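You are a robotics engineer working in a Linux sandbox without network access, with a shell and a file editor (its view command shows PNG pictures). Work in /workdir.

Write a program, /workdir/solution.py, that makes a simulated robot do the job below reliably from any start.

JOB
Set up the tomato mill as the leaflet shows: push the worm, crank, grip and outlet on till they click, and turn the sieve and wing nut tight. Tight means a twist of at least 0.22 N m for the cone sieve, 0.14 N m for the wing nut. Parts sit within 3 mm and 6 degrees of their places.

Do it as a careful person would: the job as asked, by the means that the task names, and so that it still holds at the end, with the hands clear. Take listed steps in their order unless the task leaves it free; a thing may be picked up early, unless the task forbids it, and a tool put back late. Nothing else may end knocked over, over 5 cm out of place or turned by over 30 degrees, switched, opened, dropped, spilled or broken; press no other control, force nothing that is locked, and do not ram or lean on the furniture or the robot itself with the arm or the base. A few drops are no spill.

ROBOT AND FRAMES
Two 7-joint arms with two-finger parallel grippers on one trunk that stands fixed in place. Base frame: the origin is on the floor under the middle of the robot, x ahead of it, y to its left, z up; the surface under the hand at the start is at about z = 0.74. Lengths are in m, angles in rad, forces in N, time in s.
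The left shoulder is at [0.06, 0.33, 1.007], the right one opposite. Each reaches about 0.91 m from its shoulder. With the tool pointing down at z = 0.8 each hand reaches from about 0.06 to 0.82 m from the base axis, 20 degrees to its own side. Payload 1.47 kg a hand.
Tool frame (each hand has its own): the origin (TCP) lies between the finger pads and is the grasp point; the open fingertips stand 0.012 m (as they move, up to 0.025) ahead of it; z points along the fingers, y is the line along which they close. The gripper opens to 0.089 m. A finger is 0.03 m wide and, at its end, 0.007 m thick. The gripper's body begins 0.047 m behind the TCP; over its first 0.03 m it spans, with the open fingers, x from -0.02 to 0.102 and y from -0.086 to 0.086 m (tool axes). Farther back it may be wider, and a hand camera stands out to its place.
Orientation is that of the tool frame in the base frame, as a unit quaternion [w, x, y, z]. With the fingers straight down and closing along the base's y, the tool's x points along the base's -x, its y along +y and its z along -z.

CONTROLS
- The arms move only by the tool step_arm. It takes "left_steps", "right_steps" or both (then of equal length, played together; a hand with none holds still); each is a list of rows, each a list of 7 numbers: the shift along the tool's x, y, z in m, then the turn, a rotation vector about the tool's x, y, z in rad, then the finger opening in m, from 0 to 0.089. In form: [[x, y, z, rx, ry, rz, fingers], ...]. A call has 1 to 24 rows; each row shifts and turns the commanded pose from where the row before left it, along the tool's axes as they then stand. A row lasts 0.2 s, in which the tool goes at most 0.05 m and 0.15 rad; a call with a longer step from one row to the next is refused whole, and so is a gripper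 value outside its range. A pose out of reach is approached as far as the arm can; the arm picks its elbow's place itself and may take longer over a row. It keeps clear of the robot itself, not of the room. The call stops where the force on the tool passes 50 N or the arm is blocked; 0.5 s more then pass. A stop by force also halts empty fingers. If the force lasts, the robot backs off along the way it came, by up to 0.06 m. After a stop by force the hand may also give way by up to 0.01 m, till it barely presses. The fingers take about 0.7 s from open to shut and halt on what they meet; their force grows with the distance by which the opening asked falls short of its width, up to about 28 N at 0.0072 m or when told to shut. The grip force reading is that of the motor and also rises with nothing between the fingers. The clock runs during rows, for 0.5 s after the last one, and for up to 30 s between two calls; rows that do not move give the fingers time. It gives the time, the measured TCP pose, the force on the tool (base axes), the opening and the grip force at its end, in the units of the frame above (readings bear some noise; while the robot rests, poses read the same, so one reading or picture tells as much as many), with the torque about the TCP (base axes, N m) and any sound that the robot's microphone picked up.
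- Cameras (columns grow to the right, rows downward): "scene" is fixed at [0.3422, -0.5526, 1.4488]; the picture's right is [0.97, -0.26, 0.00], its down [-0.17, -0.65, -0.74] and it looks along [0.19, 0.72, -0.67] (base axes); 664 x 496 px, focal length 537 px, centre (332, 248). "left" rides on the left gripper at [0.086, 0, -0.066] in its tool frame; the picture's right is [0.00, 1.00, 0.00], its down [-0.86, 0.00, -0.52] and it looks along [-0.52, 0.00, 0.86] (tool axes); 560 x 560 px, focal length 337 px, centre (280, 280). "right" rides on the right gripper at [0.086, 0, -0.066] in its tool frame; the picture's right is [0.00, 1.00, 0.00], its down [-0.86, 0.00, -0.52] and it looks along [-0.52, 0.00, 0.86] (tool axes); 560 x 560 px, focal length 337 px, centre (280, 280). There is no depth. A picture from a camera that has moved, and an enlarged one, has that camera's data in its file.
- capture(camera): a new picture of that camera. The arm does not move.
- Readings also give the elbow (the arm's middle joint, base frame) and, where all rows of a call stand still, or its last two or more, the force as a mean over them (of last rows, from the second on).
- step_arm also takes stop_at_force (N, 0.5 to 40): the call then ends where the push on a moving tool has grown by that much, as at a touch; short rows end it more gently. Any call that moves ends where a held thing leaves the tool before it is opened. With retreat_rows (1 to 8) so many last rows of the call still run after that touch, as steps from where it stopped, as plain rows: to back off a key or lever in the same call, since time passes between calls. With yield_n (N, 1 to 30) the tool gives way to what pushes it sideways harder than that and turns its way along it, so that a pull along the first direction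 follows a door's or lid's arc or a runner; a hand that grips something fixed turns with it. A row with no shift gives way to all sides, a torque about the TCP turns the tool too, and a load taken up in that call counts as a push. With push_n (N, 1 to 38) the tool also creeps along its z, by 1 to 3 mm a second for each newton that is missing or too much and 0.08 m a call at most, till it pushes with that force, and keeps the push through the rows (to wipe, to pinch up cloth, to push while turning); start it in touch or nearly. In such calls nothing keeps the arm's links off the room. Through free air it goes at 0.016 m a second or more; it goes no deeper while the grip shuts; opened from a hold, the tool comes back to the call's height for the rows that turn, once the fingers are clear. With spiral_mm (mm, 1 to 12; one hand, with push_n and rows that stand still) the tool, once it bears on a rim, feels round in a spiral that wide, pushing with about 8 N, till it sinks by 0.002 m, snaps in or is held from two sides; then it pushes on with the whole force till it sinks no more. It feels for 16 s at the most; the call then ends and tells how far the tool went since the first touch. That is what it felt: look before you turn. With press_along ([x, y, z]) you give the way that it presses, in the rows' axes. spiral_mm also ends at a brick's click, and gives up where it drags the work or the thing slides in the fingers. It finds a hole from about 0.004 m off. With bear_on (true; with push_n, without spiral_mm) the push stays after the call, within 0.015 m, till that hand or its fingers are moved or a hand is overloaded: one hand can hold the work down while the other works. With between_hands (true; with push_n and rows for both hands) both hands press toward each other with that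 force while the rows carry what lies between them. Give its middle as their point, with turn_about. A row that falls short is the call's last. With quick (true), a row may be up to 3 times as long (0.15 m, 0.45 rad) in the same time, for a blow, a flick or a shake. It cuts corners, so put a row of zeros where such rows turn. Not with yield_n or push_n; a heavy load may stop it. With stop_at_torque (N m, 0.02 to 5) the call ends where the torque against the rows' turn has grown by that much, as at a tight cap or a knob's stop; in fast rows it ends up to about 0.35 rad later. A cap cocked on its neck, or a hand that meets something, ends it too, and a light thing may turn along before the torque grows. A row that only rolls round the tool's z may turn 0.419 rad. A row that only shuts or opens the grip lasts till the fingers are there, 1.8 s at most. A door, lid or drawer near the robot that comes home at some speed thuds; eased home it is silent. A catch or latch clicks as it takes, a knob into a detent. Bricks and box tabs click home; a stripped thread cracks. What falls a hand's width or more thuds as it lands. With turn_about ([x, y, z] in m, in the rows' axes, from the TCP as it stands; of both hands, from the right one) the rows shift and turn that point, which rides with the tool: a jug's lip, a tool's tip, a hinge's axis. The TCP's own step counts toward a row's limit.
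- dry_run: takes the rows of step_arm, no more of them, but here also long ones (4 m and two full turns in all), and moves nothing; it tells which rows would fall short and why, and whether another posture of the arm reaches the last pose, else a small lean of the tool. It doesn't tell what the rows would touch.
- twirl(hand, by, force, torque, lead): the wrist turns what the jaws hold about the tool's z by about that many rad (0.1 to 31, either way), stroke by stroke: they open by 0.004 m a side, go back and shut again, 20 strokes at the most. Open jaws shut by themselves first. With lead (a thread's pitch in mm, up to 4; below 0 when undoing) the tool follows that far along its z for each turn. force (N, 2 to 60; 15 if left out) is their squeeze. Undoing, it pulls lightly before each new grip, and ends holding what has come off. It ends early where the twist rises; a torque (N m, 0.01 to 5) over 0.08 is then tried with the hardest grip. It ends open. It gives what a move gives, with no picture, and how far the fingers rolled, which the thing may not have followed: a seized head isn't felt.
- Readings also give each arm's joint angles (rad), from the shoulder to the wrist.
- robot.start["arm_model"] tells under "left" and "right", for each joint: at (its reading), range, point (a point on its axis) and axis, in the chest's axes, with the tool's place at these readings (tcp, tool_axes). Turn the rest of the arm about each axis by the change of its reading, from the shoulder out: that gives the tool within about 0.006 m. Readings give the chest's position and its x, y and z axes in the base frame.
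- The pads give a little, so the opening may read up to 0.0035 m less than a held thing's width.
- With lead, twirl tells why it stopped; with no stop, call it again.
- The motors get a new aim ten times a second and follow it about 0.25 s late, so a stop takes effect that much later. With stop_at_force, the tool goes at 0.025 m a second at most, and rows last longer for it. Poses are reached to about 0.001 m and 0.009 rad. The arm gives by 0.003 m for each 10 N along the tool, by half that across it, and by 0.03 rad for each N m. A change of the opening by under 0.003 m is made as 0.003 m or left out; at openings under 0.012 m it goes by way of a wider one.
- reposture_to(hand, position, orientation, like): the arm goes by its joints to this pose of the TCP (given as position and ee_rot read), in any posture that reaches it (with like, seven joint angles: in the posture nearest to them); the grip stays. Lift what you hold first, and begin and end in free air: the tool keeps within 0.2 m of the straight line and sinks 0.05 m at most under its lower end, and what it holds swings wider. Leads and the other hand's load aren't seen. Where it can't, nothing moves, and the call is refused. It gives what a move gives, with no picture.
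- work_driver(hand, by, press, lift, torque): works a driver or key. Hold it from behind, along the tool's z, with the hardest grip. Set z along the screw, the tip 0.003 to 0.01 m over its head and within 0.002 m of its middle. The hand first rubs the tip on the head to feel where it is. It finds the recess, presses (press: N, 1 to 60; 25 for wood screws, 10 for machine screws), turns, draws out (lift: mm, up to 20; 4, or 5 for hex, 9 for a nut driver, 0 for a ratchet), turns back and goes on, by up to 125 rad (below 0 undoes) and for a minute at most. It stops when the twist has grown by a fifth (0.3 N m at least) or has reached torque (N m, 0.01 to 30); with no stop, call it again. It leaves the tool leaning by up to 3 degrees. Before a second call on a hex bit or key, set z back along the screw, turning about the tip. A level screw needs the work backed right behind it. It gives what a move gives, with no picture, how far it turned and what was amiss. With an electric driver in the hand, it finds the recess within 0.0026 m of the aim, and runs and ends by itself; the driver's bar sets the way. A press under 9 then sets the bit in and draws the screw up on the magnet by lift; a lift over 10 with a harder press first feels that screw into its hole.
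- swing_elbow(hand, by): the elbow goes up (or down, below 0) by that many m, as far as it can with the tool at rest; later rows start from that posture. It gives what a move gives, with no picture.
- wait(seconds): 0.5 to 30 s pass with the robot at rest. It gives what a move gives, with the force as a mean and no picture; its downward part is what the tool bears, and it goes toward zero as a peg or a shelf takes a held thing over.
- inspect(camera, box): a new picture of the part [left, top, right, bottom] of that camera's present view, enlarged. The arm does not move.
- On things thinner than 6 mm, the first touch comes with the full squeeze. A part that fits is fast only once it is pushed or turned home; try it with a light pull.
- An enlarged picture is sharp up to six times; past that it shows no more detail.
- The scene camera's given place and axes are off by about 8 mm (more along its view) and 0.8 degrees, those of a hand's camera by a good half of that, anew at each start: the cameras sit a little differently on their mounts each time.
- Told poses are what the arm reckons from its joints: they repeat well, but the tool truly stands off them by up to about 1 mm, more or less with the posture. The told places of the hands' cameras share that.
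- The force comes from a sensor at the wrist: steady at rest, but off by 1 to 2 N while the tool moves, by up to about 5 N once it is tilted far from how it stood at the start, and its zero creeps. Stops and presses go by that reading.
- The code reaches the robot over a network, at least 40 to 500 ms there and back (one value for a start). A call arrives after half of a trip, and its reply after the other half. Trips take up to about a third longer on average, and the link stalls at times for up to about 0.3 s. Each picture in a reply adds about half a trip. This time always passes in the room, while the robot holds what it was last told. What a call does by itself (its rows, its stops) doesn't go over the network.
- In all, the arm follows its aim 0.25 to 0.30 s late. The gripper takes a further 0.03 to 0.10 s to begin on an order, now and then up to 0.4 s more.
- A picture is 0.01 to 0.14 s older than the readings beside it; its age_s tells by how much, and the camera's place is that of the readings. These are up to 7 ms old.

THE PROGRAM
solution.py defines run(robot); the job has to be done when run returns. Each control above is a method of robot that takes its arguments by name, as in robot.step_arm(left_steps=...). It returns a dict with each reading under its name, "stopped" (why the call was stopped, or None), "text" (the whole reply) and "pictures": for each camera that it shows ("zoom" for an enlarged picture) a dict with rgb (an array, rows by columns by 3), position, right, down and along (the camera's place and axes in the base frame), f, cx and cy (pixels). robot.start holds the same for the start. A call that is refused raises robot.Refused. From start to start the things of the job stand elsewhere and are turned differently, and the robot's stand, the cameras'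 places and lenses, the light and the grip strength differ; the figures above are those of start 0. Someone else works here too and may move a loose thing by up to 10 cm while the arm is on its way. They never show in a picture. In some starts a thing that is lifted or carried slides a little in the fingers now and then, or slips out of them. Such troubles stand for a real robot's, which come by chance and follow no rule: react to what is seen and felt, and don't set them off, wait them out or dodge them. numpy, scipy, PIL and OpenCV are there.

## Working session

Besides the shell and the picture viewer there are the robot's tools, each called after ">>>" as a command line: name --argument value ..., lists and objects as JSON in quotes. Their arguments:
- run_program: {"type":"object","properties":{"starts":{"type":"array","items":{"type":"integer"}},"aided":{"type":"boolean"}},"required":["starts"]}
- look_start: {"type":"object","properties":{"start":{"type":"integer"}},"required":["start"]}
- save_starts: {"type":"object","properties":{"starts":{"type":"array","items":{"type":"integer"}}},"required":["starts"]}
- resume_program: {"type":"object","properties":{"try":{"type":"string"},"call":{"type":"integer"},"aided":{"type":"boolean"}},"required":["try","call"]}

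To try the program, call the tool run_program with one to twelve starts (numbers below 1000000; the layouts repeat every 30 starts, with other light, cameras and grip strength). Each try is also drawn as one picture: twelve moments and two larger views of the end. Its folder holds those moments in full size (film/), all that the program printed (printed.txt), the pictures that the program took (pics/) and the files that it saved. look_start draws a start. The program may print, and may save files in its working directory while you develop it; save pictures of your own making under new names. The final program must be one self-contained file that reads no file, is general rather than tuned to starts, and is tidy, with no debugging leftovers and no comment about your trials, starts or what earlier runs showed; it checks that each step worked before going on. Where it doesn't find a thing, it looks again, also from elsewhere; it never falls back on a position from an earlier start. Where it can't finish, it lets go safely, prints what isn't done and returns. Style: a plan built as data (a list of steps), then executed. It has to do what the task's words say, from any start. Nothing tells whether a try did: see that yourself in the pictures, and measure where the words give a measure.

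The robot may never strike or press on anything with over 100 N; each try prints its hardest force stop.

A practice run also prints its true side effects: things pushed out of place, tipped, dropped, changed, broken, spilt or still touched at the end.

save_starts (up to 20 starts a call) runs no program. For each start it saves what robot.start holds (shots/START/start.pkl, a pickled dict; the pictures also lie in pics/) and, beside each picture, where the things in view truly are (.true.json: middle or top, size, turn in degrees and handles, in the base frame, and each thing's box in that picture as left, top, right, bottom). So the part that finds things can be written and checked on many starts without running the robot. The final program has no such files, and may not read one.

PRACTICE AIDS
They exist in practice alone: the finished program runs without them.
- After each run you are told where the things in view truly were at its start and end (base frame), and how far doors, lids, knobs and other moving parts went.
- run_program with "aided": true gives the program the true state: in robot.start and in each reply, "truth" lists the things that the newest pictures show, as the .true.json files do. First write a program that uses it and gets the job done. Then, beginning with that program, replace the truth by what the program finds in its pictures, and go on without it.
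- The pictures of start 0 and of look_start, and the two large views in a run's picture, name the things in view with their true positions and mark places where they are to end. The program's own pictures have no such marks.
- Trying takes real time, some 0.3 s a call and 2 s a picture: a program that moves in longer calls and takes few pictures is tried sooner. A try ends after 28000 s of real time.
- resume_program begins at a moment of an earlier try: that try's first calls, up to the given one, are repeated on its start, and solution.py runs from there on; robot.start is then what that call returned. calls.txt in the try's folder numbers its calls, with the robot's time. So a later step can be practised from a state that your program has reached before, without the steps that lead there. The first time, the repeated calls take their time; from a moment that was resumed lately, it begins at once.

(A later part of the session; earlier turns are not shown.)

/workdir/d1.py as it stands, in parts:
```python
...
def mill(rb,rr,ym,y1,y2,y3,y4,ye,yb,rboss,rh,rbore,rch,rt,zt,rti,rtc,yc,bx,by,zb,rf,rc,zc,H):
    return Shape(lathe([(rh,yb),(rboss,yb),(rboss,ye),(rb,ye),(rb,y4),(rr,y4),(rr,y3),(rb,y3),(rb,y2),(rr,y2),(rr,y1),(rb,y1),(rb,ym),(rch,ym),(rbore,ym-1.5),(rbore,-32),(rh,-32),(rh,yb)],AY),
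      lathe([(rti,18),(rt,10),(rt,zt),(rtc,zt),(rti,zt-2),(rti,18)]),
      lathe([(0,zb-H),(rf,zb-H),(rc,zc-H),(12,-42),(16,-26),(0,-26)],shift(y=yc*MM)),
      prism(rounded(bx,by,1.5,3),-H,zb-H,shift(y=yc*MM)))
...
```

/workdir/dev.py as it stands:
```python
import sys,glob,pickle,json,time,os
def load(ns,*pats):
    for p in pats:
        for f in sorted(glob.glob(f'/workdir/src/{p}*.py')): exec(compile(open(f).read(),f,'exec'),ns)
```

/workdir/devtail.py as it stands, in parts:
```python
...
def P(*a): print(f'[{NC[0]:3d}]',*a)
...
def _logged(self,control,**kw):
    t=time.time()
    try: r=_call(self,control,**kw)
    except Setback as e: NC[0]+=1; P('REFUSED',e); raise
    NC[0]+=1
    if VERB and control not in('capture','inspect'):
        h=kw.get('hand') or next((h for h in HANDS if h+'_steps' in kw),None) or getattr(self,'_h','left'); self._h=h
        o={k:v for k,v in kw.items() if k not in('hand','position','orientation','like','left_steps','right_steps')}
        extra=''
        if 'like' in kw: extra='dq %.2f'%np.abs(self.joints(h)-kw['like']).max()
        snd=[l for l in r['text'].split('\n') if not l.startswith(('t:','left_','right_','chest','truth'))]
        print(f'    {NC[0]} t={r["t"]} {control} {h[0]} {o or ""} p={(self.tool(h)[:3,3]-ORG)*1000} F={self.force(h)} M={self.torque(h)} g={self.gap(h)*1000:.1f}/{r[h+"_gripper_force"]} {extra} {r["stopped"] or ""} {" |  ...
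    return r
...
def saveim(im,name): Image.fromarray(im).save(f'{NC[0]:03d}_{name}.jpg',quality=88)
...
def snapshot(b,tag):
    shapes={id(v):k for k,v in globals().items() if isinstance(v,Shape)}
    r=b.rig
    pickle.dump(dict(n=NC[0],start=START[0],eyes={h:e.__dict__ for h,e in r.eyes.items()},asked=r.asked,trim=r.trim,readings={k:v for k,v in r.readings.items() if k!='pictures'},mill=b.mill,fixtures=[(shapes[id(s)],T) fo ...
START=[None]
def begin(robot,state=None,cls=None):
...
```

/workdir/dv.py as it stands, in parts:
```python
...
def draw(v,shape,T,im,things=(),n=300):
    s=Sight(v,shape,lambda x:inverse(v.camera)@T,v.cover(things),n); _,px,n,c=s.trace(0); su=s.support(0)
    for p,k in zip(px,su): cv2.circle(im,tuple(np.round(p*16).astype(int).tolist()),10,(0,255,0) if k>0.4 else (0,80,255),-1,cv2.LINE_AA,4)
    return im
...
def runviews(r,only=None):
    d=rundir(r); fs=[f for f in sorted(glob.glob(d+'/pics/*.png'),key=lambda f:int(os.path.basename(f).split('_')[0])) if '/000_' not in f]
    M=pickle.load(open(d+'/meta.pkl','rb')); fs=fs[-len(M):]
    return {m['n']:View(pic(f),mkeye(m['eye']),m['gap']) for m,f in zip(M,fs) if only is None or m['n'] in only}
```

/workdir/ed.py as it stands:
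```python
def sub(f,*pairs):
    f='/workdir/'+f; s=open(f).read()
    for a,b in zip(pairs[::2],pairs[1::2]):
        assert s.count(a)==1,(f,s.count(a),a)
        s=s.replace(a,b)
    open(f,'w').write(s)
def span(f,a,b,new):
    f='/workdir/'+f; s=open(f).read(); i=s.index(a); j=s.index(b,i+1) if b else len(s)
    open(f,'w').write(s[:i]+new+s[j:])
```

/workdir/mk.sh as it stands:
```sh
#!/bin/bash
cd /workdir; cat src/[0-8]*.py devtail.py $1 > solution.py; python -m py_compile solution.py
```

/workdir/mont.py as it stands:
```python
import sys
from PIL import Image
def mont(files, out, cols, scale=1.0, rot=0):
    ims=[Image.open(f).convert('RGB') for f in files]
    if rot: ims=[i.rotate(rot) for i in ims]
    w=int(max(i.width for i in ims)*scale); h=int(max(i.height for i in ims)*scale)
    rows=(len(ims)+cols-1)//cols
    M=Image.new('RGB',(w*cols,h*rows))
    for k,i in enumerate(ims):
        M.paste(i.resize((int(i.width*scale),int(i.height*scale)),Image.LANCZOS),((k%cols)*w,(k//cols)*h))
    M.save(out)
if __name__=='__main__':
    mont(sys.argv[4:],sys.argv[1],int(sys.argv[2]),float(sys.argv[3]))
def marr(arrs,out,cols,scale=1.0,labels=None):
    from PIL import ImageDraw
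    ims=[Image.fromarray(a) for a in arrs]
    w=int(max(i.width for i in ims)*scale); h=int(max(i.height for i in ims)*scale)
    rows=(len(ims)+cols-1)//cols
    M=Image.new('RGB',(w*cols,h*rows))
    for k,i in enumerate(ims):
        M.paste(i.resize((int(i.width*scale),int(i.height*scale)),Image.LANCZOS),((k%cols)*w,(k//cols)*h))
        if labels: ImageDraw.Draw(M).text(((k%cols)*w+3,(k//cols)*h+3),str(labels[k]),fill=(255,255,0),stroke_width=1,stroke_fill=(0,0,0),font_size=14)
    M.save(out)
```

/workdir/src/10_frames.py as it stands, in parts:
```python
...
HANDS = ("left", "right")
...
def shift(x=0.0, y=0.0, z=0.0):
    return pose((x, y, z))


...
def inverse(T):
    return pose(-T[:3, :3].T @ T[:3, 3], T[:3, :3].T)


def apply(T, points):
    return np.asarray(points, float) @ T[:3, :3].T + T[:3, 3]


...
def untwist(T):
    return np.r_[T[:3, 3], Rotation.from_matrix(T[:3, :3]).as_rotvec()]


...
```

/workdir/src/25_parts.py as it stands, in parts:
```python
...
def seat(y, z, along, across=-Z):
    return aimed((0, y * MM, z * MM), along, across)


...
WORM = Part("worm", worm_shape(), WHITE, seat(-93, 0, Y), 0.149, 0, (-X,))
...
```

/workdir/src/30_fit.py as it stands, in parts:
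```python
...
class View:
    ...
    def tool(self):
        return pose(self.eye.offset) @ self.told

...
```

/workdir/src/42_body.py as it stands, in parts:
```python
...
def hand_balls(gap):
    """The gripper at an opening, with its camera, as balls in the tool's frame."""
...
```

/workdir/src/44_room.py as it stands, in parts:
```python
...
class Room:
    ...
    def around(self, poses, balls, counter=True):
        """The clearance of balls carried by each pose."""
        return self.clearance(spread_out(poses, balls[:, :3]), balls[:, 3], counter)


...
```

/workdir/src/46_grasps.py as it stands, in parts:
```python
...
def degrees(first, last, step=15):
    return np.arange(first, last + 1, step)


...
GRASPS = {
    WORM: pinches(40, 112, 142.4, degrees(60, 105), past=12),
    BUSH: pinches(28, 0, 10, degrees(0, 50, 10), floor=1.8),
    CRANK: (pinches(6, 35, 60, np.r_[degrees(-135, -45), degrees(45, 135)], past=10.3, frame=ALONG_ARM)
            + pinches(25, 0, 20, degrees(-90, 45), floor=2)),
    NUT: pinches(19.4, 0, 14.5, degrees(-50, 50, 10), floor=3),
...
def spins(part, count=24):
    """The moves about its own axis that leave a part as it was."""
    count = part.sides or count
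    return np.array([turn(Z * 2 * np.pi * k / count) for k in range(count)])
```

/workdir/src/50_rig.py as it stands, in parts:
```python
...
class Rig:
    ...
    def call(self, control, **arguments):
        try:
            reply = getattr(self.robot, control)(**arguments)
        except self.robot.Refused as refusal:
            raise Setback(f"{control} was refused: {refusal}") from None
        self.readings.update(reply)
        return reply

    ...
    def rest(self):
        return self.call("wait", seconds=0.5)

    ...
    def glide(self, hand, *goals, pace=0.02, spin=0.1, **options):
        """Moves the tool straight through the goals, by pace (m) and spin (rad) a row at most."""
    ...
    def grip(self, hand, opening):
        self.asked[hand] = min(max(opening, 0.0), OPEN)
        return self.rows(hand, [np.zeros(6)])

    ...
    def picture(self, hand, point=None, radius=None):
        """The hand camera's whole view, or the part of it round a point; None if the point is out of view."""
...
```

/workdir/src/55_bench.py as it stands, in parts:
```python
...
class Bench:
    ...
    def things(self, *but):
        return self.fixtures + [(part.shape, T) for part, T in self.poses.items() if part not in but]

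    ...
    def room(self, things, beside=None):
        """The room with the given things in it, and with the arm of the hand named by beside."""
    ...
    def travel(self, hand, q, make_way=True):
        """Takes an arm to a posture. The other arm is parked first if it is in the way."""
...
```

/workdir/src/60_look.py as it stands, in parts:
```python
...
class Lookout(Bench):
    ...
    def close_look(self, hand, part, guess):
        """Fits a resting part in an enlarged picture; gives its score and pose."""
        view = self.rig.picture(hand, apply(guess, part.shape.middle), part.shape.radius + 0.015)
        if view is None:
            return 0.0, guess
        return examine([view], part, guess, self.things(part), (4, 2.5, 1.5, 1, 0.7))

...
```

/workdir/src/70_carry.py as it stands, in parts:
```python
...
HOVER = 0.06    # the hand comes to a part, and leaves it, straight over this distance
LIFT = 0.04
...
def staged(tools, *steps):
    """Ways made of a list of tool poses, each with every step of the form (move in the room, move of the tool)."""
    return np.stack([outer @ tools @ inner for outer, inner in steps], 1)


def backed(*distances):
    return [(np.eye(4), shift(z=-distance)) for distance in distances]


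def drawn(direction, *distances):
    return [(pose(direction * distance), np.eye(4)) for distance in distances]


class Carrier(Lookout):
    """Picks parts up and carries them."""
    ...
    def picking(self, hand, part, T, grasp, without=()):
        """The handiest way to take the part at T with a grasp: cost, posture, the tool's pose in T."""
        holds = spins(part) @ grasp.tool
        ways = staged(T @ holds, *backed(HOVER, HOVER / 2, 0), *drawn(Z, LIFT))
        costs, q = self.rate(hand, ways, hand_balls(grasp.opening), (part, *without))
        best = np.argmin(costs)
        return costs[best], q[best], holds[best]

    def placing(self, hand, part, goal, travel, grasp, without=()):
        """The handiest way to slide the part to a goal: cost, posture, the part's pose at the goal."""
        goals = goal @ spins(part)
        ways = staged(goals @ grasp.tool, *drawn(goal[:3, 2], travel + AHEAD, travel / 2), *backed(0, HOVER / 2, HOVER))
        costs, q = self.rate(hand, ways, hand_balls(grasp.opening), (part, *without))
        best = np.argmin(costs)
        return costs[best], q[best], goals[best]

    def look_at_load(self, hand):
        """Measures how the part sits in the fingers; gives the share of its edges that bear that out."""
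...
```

>>> run_program --starts '[0]' --aided true

```text
start 0: the program ran to its end; ended at 138 s after 48 calls; force stops 0; side effects: none; picture: runs/008_start0/film.png
truly, at the start (base frame, m): brass bush middle [0.642, -0.152, 0.745], turned -152.0 degrees; red hopper middle [0.436, 0.39, 0.778], turned 28.0 degrees; beech pusher middle [0.498, -0.118, 0.796], turned 177.0 degrees; sauce dish middle [0.657, 0.298, 0.758], turned 63.0 degrees; skin cup middle [0.721, 0.121, 0.763], turned 150.0 degrees; white worm middle [0.431, 0.171, 0.766], turned 88.0 degrees; cone sieve middle [0.515, 0.238, 0.794], turned 110.0 degrees; skin outlet middle [0.631, 0.141, 0.759], turned -26.0 degrees; mill crank middle [0.501, -0.019, 0.752], turned -9.0 degrees; wing nut middle [0.377, -0.178, 0.753], turned 72.0 degrees; crank grip middle [0.706, -0.129, 0.768], turned -20.0 degrees; oak stave middle [0.545, -0.249, 0.801], turned -180.0 degrees; worm rest middle [0.43, 0.16, 0.751], turned -92.0 degrees
truly, at the end (base frame, m): brass bush middle [0.642, -0.152, 0.745], turned -152.0 degrees; red hopper middle [0.436, 0.39, 0.778], turned 28.0 degrees; beech pusher middle [0.498, -0.118, 0.796], turned 177.0 degrees; sauce dish middle [0.657, 0.298, 0.758], turned 63.0 degrees; skin cup middle [0.721, 0.121, 0.763], turned 150.0 degrees; white worm middle [0.431, 0.171, 0.766], turned 88.0 degrees; cone sieve middle [0.515, 0.238, 0.794], turned 110.0 degrees; skin outlet middle [0.631, 0.141, 0.759], turned -26.0 degrees; mill crank middle [0.501, -0.019, 0.752], turned -9.0 degrees; wing nut middle [0.377, -0.178, 0.753], turned 72.0 degrees; crank grip middle [0.706, -0.129, 0.768], turned -20.0 degrees; oak stave middle [0.545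, -0.249, 0.801], turned -180.0 degrees; oak stave middle [0.585, -0.249, 0.801], turned -180.0 degrees; oak stave middle [0.545, -0.301, 0.801], turned -180.0 degrees; oak stave middle [0.625, -0.249, 0.801], turned -180.0 degrees; oak stave middle [0.585, -0.301, 0.801], turned -180.0 degrees
```

```bash
cd /workdir && ./lg 008 220 | grep -v " wait "; cat runs/008_start0/calls.txt | tail -22 | tr '\n' ';'
```

```text
/workdir/runs/008_start0
    1 t=5.4 reposture_to l  p=[ 364.3  210.6 1199.9] F=[ 0.5  0.2 -0.4] M=[-0.03  0.08 -0.01] g=88.9/0.0 dq 0.02  
    2 t=6.8 reposture_to l  p=[ 320.   349.  1099.8] F=[ 0.  -0.4  0.5] M=[ 0.06 -0.01  0.01] g=88.9/0.0 dq 0.06  
    4 t=10.9 reposture_to r  p=[618.3 -93.9 981.5] F=[ 0.2 -1.6 -0.2] M=[0.15 0.09 0.07] g=88.9/0.1 dq 0.01  
    8 t=15.2 reposture_to r  p=[ 565.35   25.6  1007.45] F=[-0.1 -0.2  0.4] M=[0.03 0.02 0.02] g=88.9/0.1 dq 0.01  
    12 t=19.9 reposture_to r  p=[ 320.66 -400.46 1158.48] F=[ 0.  -0.2  0.2] M=[0.03 0.01 0.  ] g=88.9/0.0 dq 0.02  
    14 t=27.5 reposture_to l  p=[ 628.3  112.5 1013.5] F=[-0.1 -0.1  0.5] M=[ 0.03 -0.02  0.  ] g=88.9/0.1 dq 0.01  
    18 t=30.9 reposture_to l  p=[570.45  75.98 958.61] F=[ 0.2  0.2 -0.1] M=[-0.01  0.03  0.  ] g=88.9/0.2 dq 0.01  
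    19 t=32.6 reposture_to l  p=[540.13 -25.94 997.59] F=[-0.3 -0.3 -0.1] M=[ 0.03 -0.04  0.01] g=88.9/0.1 dq 0.01  
    23 t=36.0 reposture_to l  p=[ 560.93  247.55 1070.08] F=[ 0.2 -0.1  0.2] M=[0.   0.03 0.01] g=88.9/0.0 dq 0.01  
    26 t=40.3 reposture_to r  p=[ 560.55  -99.49 1056.41] F=[ 0.1 -0.7 -0.1] M=[0.11 0.06 0.02] g=88.9/0.1 dq 0.01  
[ 29] close_look left hopper 0.85 [435.81 389.54 777.43] moved [0.45 0.  ]
[ 30] close_look left outlet 0.87 [631.62 139.7  758.84] moved [0.64 0.  ]
[ 31] close_look left cup 0.77 [721.37 119.99 762.6 ] moved [0.43 0.  ]
[ 32] close_look right pusher 0.8 [ 497.66 -119.45  796.04] moved [0.26 0.  ]
[ 33] close_look right grip 0.87 [ 705.98 -130.81  768.43] moved [0.21 0.  ]
[ 34] close_look right bush 0.87 [ 642.7  -153.84  744.7 ] moved [0.62 0.  ]
[ 35] close_look left sieve 0.78 [514.61 237.63 794.49] moved [0.06 0.  ]
[ 36] close_look left dish 0.58 [657.98 297.38 757.81] moved [0.35 0.03]
[ 37] close_look right worm 0.56 [430.45 170.76 765.13] moved [2.05 0.43]
[ 38] close_look right crank 0.69 [501.12 -20.04 751.47] moved [1.12 1.54]
[ 39] close_look right wing nut 0.0 [ 376.48 -178.42  752.47] moved [0. 0.]
[ 39] close_look left wing nut 0.0 [ 376.48 -178.42  752.47] moved [0. 0.]
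[ 40] close_look left wing nut 0.2 [456.83 207.43 752.44] moved [1.6 3.4]
[ 41] close_look right wing nut 0.22 [455.38 206.69 752.45] moved [0.6  2.81]
[ 42] close_look right wing nut 0.0 [ 371.23 -210.25  752.49] moved [0. 0.]
[ 42] close_look left wing nut 0.0 [ 371.23 -210.25  752.49] moved [0. 0.]
[ 43] close_look left wing nut 0.18 [450.03 114.32 752.52] moved [4.14 4.55]
[ 44] close_look right wing nut 0.27 [451.29 109.92 752.51] moved [0.47 3.47]
    45 t=134.9 reposture_to r  p=[ 468.27 -162.84 1057.08] F=[-0.1 -0.5 -0.1] M=[ 0.09  0.01 -0.02] g=88.9/0.1 dq 0.21  
[ 48] close_look right wing nut 0.71 [ 376.71 -179.09  752.42] moved [0.41 0.25]
[ 48] [650.31  18.35 870.02  -0.    -0.    -0.94] [(array([-0.07, -0.5 , 10.95,  1.76,  3.96,  0.51]), array([ 0.14, -0.27, -0.77])), (array([-0.37,  3.26, -0.51, -1.7 , -0.8 , -5.57]), array([-0.13,  0.27,  0.21]))]
[ 48] SNAPSHOT surveyed real 190s cpu 101s
27 41.5 s wait;28 41.6 s capture;29 44.4 s inspect;30 46.0 s inspect;31 47.7 s inspect;32 49.4 s inspect;33 51.0 s inspect;34 52.4 s inspect;35 54.2 s inspect;36 66.2 s inspect;37 96.5 s inspect;38 122.0 s inspect;39 129.2 s inspect;40 129.7 s inspect;41 130.5 s inspect;42 131.0 s inspect;43 131.5 s inspect;44 132.0 s inspect;45 134.9 s reposture_to;46 136.1 s wait;47 136.3 s capture;48 137.9 s inspect;
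```

```bash
cd /workdir && cat >> devtail.py <<'E'
def truth(b,name):
    for t in (b.rig.readings.get('truth') or {}).get('things',[]) if isinstance(b.rig.readings.get('truth'),dict) else b.rig.readings.get('truth') or []:
        if name in t['name'] and 'rest' not in t['name']: P('TRUTH',t['name'],(np.array(t['centre'])-ORG)*1000,'yaw',t['yaw'],'tilt',t['tilt'],{k:v for k,v in t.items() if k not in('name','centre','size','yaw','tilt','foot_top_z','box')})
def shot(b,hand,name,point=None,radius=None):
    v=b.rig.picture(hand,point,radius)
    if v is not None: saveim(v.rgb,name)
    return v
def scene(b,name,p=(0,0,0),r=0.12):
    c=START[0]['pictures']['scene']; d=apply(b.mill,p)-c['position']; z=d@c['along']; u,v=c['cx']+c['f']*(d@c['right'])/z,c['cy']+c['f']*(d@c['down'])/z; h=r*c['f']/z
    saveim(b.rig.call('inspect',camera='scene',box=[int(u-h),int(v-h*.75),int(u+h),int(v+h*.75)])['pictures']['zoom']['rgb'],name); META.append(None)
_ll=Carrier.look_at_load
def _ll2(self,hand,*a,**k):
    part,T0=self.held[hand]; s=_ll(self,hand,*a,**k); v=self.rig.last
    if hand in self.held:
        T=self.held[hand][1]; P('load',part.name,s,'change in tool',untwist(T@inverse(T0))*np.repeat((1000,57.3),3),'middle',(apply(v.tool@T,part.shape.middle)-ORG)*1000)
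        saveim(draw(v,part.shape,v.tool@T),'load_'+part.name.replace(' ','')); truth(self,part.name)
    return s
Carrier.look_at_load=_ll2
E
python - <<'E'
from ed import *
sub('dv.py',"if only is None or m['n'] in only","if m and (only is None or m['n'] in only)")
E
cat > x0.py <<'E'
def choose(b,part,hands=HANDS,goal=None,travel=None,grasps=None):
    goal=b.mill@part.seat if goal is None else goal; out=[]; t=time.process_time()
    for hand in hands:
        for k,g in enumerate(grasps or GRASPS[part]):
            c2,q2,G=b.placing(hand,part,goal,part.travel if travel is None else travel,g)
            c1,q1,hold=b.picking(hand,part,b.poses[part],g)
            if np.isfinite(c1) or np.isfinite(c2): P(part.name,hand,k,'tilt %.0f'%np.degrees(np.arctan2(-g.tool[0,2],-g.tool[2,2])),'%.2f %.2f'%(c1,c2))
            out.append((c1+c2+g.cost,hand,g,q1,hold,q2,G))
    o=min(out,key=lambda e:e[0]); P('best',o[0],o[1],'cpu',time.process_time()-t); return o[1:]
def xpick(b,part,hand,g,q1,hold):
    r=b.rig; b.travel(hand,q1); s,T=b.close_look(hand,part,b.poses[part]); b.poses[part]=T
    r.grip(hand,g.opening); tool=T@hold
    r.glide(hand,tool@shift(z=-HOVER)); r.glide(hand,tool,stop_at_force=6); shot(b,hand,'pregrasp'); T0=inverse(r.tool(hand))@T
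    r.grip(hand,0); r.rest(); r.glide(hand,shift(z=LIFT)@r.tool(hand),pace=.008); r.rest()
    del b.poses[part]; b.held[hand]=part,inverse(hold); b.look_at_load(hand)
def xready(b,part,hand,g,hold,q2,G):
    b.travel(hand,q2); b.look_at_load(hand)
    return G@g.tool@inverse(hold)
E
cat > e3.py <<'E'
def run(robot):
    b=begin(robot,'/workdir/runs/008_start0/state_48.pkl'); r=b.rig
    hand,g,q1,hold,q2,G=choose(b,WORM,goal=b.mill@WORM.seat@shift(z=.042),travel=.107)
    xpick(b,WORM,hand,g,q1,hold); snapshot(b,'worm held')
    G=xready(b,WORM,hand,g,hold,q2,G); P('G',G.tolist()); shot(b,hand,'ready')
    r.glide(hand,G@shift(z=.119)@inverse(b.held[hand][1])); r.rest(); b.look_at_load(hand); shot(b,hand,'ready'); scene(b,'scene',(0,.1,0),.2); snapshot(b,'ready')
E
./mk.sh "x0.py e3.py"
```

```text
(no output)
```

>>> resume_program --try "008_start0" --call 48 --aided true

```text
start 0: the program ran to its end; ended at 165 s after 27 calls; force stops 0; side effects: none; picture: runs/009_start0/film.png
truly, at the start (base frame, m): brass bush middle [0.642, -0.152, 0.745], turned -152.0 degrees; red hopper middle [0.436, 0.39, 0.778], turned 28.0 degrees; beech pusher middle [0.498, -0.118, 0.796], turned 177.0 degrees; sauce dish middle [0.657, 0.298, 0.758], turned 63.0 degrees; skin cup middle [0.721, 0.121, 0.763], turned 150.0 degrees; white worm middle [0.431, 0.171, 0.766], turned 88.0 degrees; cone sieve middle [0.515, 0.238, 0.794], turned 110.0 degrees; skin outlet middle [0.631, 0.141, 0.759], turned -26.0 degrees; mill crank middle [0.501, -0.019, 0.752], turned -9.0 degrees; wing nut middle [0.377, -0.178, 0.753], turned 72.0 degrees; crank grip middle [0.706, -0.129, 0.768], turned -20.0 degrees; oak stave middle [0.545, -0.249, 0.801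], turned -180.0 degrees; worm rest middle [0.43, 0.16, 0.751], turned -92.0 degrees
truly, at the end (base frame, m): brass bush middle [0.642, -0.152, 0.745], turned -152.0 degrees; beech pusher middle [0.498, -0.118, 0.796], turned 177.0 degrees; sauce dish middle [0.657, 0.298, 0.758], turned 63.0 degrees; white worm middle [0.431, 0.171, 0.766], turned 88.0 degrees; cone sieve middle [0.515, 0.238, 0.794], turned 110.0 degrees; skin outlet middle [0.631, 0.141, 0.759], turned -26.0 degrees; mill crank middle [0.501, -0.019, 0.752], turned -9.0 degrees; wing nut middle [0.377, -0.178, 0.753], turned 72.0 degrees; crank grip middle [0.706, -0.129, 0.768], turned -20.0 degrees; oak stave middle [0.545, -0.249, 0.801], turned -180.0 degrees; oak stave middle [0.585, -0.249, 0.801], turned -180.0 degrees; oak stave middle [0.545, -0.301, 0.801], turned -180.0 degrees; oak stave middle [0.625, -0.249, 0.801], turned -180.0 degrees; oak stave middle [0.585, -0.301, 0.801], turned -180.0 degrees; strainer disc middle [0.44, -0.265, 0.752], turned 90.0 degrees; oak stave middle [0.625, -0.301, 0.801], turned -180.0 degrees
```

```bash
cd /workdir && ./lg "" 250; tail -20 $(ls -d runs/* | tail -1)/printed.txt
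```

```text
/workdir/runs/009_start0
[ 48] best inf left cpu 0.44761996900000023
    49 t=141.7 reposture_to l  p=[-37.94 223.2  747.78] F=[-1.  -0.2  0.6] M=[0.   0.06 0.02] g=88.9/0.0 dq 0.05  
    50 t=143.7 reposture_to l  p=[-692.14  311.06 1019.43] F=[-0.3 -0.1  0.5] M=[-0.01  0.02 -0.01] g=88.9/0.0 dq 0.32  
    51 t=144.8 wait l  p=[-691.44  310.86 1019.33] F=[-0.6 -0.3  0.8] M=[-0.04  0.06 -0.01] g=88.9/0.0   
[ 51] close_look left worm 0.0 [430.45 170.76 765.13] moved [0. 0.]
    52 t=146.1 step_arm l  p=[-691.54  310.86 1019.33] F=[-0.6 -0.3  0.7] M=[-0.04  0.07 -0.01] g=56.1/0.0   
    53 t=147.0 step_arm l  p=[-689.64  310.17 1014.73] F=[-0.7 -0.2  0.8] M=[-0.03  0.1  -0.01] g=56.1/0.0   left hand out of reach, approached as far as the arm can: row 1 (row 1: joint 4 at its end (1 is at the shoulder); short by 0.015 m and 0.017
    54 t=147.9 step_arm l  p=[-688.74  310.67 1014.83] F=[-0.7 -0.2  0.8] M=[-0.02  0.08  0.  ] g=56.1/0.0   left hand out of reach, approached as far as the arm can: row 1 (row 1: joint 4 at its end (1 is at the shoulder); short by 0.019 m and 0.017
    55 t=148.8 step_arm l  p=[-688.84  310.77 1014.83] F=[-0.7 -0.3  0.8] M=[-0.03  0.09 -0.01] g=56.1/0.2   left hand out of reach, approached as far as the arm can: row 1 (row 1: joint 4 at its end (1 is at the shoulder); short by 0.019 m and 0.017
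    56 t=149.7 step_arm l {'stop_at_force': 6} p=[-687.84  310.57 1014.73] F=[-0.7 -0.2  1.3] M=[-0.03  0.08 -0.01] g=56.1/0.0   left hand out of reach, approached as far as the arm can: row 1 (row 1: joint 4 at its end (1 is at the shoulder); short 
    57 t=150.6 step_arm l {'stop_at_force': 6} p=[-687.74  310.57 1014.83] F=[-0.4  0.   1.2] M=[ 0.01  0.03 -0.01] g=56.1/0.0   left hand out of reach, approached as far as the arm can: row 1 (row 1: joint 4 at its end (1 is at the shoulder); short 
    58 t=151.5 step_arm l {'stop_at_force': 6} p=[-686.64  310.27 1014.83] F=[-0.5 -0.2  0.9] M=[-0.02  0.05 -0.01] g=56.1/0.2   left hand out of reach, approached as far as the arm can: row 1 (row 1: joint 4 at its end (1 is at the shoulder); short 
    60 t=153.0 step_arm l  p=[-686.28  311.71 1015.91] F=[-0.5 -0.3  0.7] M=[-0.04  0.06 -0.01] g=0.0/21.4   
    61 t=154.2 wait l  p=[-686.28  311.71 1015.91] F=[-0.4 -0.2  0.7] M=[-0.02  0.04 -0.01] g=0.0/20.6   
    62 t=155.4 step_arm l  p=[-686.9   310.88 1033.3 ] F=[-1.   0.1  0.5] M=[0.02 0.1  0.  ] g=0.0/21.6   left hand out of reach, approached as far as the arm can: row 3 (row 3: the arm is stretched; short by 0.007 m and 0.0 rad) | 
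    63 t=156.6 wait l  p=[-686.5   310.98 1033.4 ] F=[-0.5 -0.1  0.8] M=[-0.01  0.05 -0.01] g=0.0/21.4   
[ 64] load worm 0.030183643655381703 change in tool [-1.23  0.19  0.44  0.19 -1.56  0.82] middle [-677.87  310.87 1054.77]
[ 64] TRUTH white worm [-219.31  152.65 -104.02] yaw 88.0 tilt 90 {}
[ 64] SNAPSHOT worm held real 86s cpu 3s
    65 t=158.4 reposture_to l  p=[-690.82  311.63 1020.79] F=[-0.2 -0.3  1. ] M=[-0.04  0.    0.  ] g=0.0/21.2 dq 0.05  
    66 t=159.6 wait l  p=[-691.32  311.63 1020.69] F=[-0.5  0.   0.9] M=[ 0.    0.04 -0.01] g=0.0/21.3   
[ 67] load worm 0.039596073911348006 change in tool [-1.23  0.14  0.52 -0.21 -0.76 -0.08] middle [-681.07  311.28 1042.78]
[ 67] TRUTH white worm [-219.31  152.65 -104.02] yaw 88.0 tilt 90 {}
[ 67] G [[4.5695857144182937e-07, -0.9999995573710031, 0.0009408812832258558, 0.6502655495956494], [-2.408706293438615e-06, 0.0009408812821225466, 0.9999995573682076, -0.0326465480445826], [-0.9999999999969947, -4.592246758457853e-07, -2.408275283523
    69 t=161.4 step_arm l  p=[-687.1   310.65 1015.44] F=[-0.3 -0.2  1. ] M=[-0.03  0.04 -0.01] g=0.0/21.0   left hand out of reach, approached as far as the arm can: row 1 (row 1: joint 4 at its end (1 is at the shoulder); short by 0.014 m and 0.017
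    70 t=162.2 step_arm l  p=[-685.79  311.25 1015.64] F=[-0.5  0.   0.9] M=[ 0.    0.05 -0.01] g=0.0/21.3   left hand out of reach, approached as far as the arm can: row 1 (row 1: joint 4 at its end (1 is at the shoulder); short by 0.019 m and 0.017
    71 t=163.1 step_arm l  p=[-685.89  311.25 1015.64] F=[-0.5 -0.1  0.9] M=[-0.01  0.06 -0.01] g=0.0/20.4   left hand out of reach, approached as far as the arm can: row 1 (row 1: joint 4 at its end (1 is at the shoulder); short by 0.019 m and 0.017
    72 t=164.3 wait l  p=[-685.89  311.15 1015.64] F=[-0.5 -0.2  0.9] M=[-0.02  0.05 -0.01] g=0.0/21.1   
[ 73] load worm 0.05146294325465346 change in tool [-0.5  -0.04  0.6  -0.07 -0.4  -0.37] middle [-675.32  310.83 1038.31]
[ 73] TRUTH white worm [-219.31  152.65 -104.02] yaw 88.0 tilt 90 {}
[ 75] SNAPSHOT ready real 94s cpu 3s
```

```bash
cd /workdir && cat > off.py <<'E'
import os; os.environ['OMP_NUM_THREADS']='1'
from dev import *
load(globals(),'[0-8]')
exec(open('/workdir/devtail.py').read()); exec(open('/workdir/x0.py').read())
from mont import marr
def state(run,n):
    so=sys.stdout; cwd=os.getcwd(); os.chdir('/tmp'); b=begin(None,glob.glob(f'/workdir/runs/{run:03d}*/state_{n}.pkl')[0]); sys.stdout=so; os.chdir(cwd); return b
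E
python - <<'E'
from ed import *
sub('x0.py',"return o[1:]","assert np.isfinite(o[0]); return o[1:]")
from off import *
b=state(8,48); part=WORM
for g in GRASPS[WORM]:
    holds=spins(part)@g.tool; ways=staged(b.poses[WORM]@holds,*backed(HOVER,HOVER/2,0),*drawn(Z,LIFT)); k=np.argmin(ways[:,0,2,2])
    print(g.tool[:3,3]*1000,[b.room([f]).around(ways[k],hand_balls(g.opening),False)*1000 for f in b.fixtures], b.room(b.things(WORM)[3:]).around(ways[k],hand_balls(g.opening))*1000)
    goal=b.mill@WORM.seat@shift(z=.042); ways=staged(goal@spins(part)@g.tool,*drawn(goal[:3,2],.119,.05),*backed(0,.03,.06)); k=np.argmin(ways[:,0,2,2])
    print('   ',[b.room([f]).around(ways[k],hand_balls(g.opening),False)*1000 for f in b.fixtures])
E
```

```text
[ 15.19   0.   133.12] [array([40., 40., 40., 40.], dtype=float32), array([40., 40., 40., 40.], dtype=float32), array([40.  , 20.62,  2.82, 34.82], dtype=float32)] [ -53.44  -79.53 -105.61  -65.61]
    [array([40.  , 40.  ,  5.97, 24.68, 40.  ], dtype=float32), array([40., 40., 40., 40., 40.], dtype=float32), array([40., 40., 40., 40., 40.], dtype=float32)]
[ 15.19   0.   133.12] [array([40., 40., 40., 40.], dtype=float32), array([40., 40., 40., 40.], dtype=float32), array([40.  , 20.62,  2.82, 34.82], dtype=float32)] [ -53.44  -79.53 -105.61  -65.61]
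    [array([40.  , 40.  ,  5.97, 24.68, 40.  ], dtype=float32), array([40., 40., 40., 40., 40.], dtype=float32), array([40., 40., 40., 40., 40.], dtype=float32)]
[ 14.28   0.   130.27] [array([40., 40., 40., 40.], dtype=float32), array([40., 40., 40., 40.], dtype=float32), array([40.  , 23.5 ,  2.97, 34.09], dtype=float32)] [ -47.31  -76.34 -105.36  -65.36]
    [array([40.  , 40.  ,  4.9 , 18.25, 40.  ], dtype=float32), array([40., 40., 40., 40., 40.], dtype=float32), array([40., 40., 40., 40., 40.], dtype=float32)]
[ 14.28   0.   130.27] [array([40., 40., 40., 40.], dtype=float32), array([40., 40., 40., 40.], dtype=float32), array([40.  , 23.5 ,  2.97, 34.09], dtype=float32)] [ -47.31  -76.34 -105.36  -65.36]
    [array([40.  , 40.  ,  4.9 , 18.25, 40.  ], dtype=float32), array([40., 40., 40., 40., 40.], dtype=float32), array([40., 40., 40., 40., 40.], dtype=float32)]
[ 11.85   0.   127.2 ] [array([40., 40., 40., 40.], dtype=float32), array([40., 40., 40., 40.], dtype=float32), array([40.  , 24.97,  2.85, 34.58], dtype=float32)] [ -45.46  -75.45 -105.45  -65.45]
    [array([40.  , 40.  ,  5.51, 12.21, 33.77], dtype=float32), array([40., 40., 40., 40., 40.], dtype=float32), array([40., 40., 40., 40., 40.], dtype=float32)]
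[ 11.85   0.   127.2 ] [array([40., 40., 40., 40.], dtype=float32), array([40., 40., 40., 40.], dtype=float32), array([40.  , 24.97,  2.85, 34.58], dtype=float32)] [ -45.46  -75.45 -105.45  -65.45]
    [array([40.  , 19.08,  5.51, 12.21, 33.77], dtype=float32), array([40., 40., 40., 40., 40.], dtype=float32), array([40., 40., 40., 40., 40.], dtype=float32)]
[ 14.28   0.   124.13] [array([40., 40., 40., 40.], dtype=float32), array([40., 40., 40., 40.], dtype=float32), array([40.  , 24.63,  2.96, 34.53], dtype=float32)] [ -47.68  -76.6  -105.51  -65.51]
    [array([40.  , 36.48,  5.59,  9.31, 29.48], dtype=float32), array([40., 40., 40., 40., 40.], dtype=float32), array([40., 40., 40., 40., 40.], dtype=float32)]
[ 14.28   0.   124.13] [array([40., 40., 40., 40.], dtype=float32), array([40., 40., 40., 40.], dtype=float32), array([40.  , 24.63,  2.96, 34.53], dtype=float32)] [ -47.68  -76.6  -105.51  -65.51]
    [array([31.99, -7.87, -5.17,  9.31, 29.48], dtype=float32), array([40., 40., 40., 40., 40.], dtype=float32), array([40., 40., 40., 40., 40.], dtype=float32)]
```

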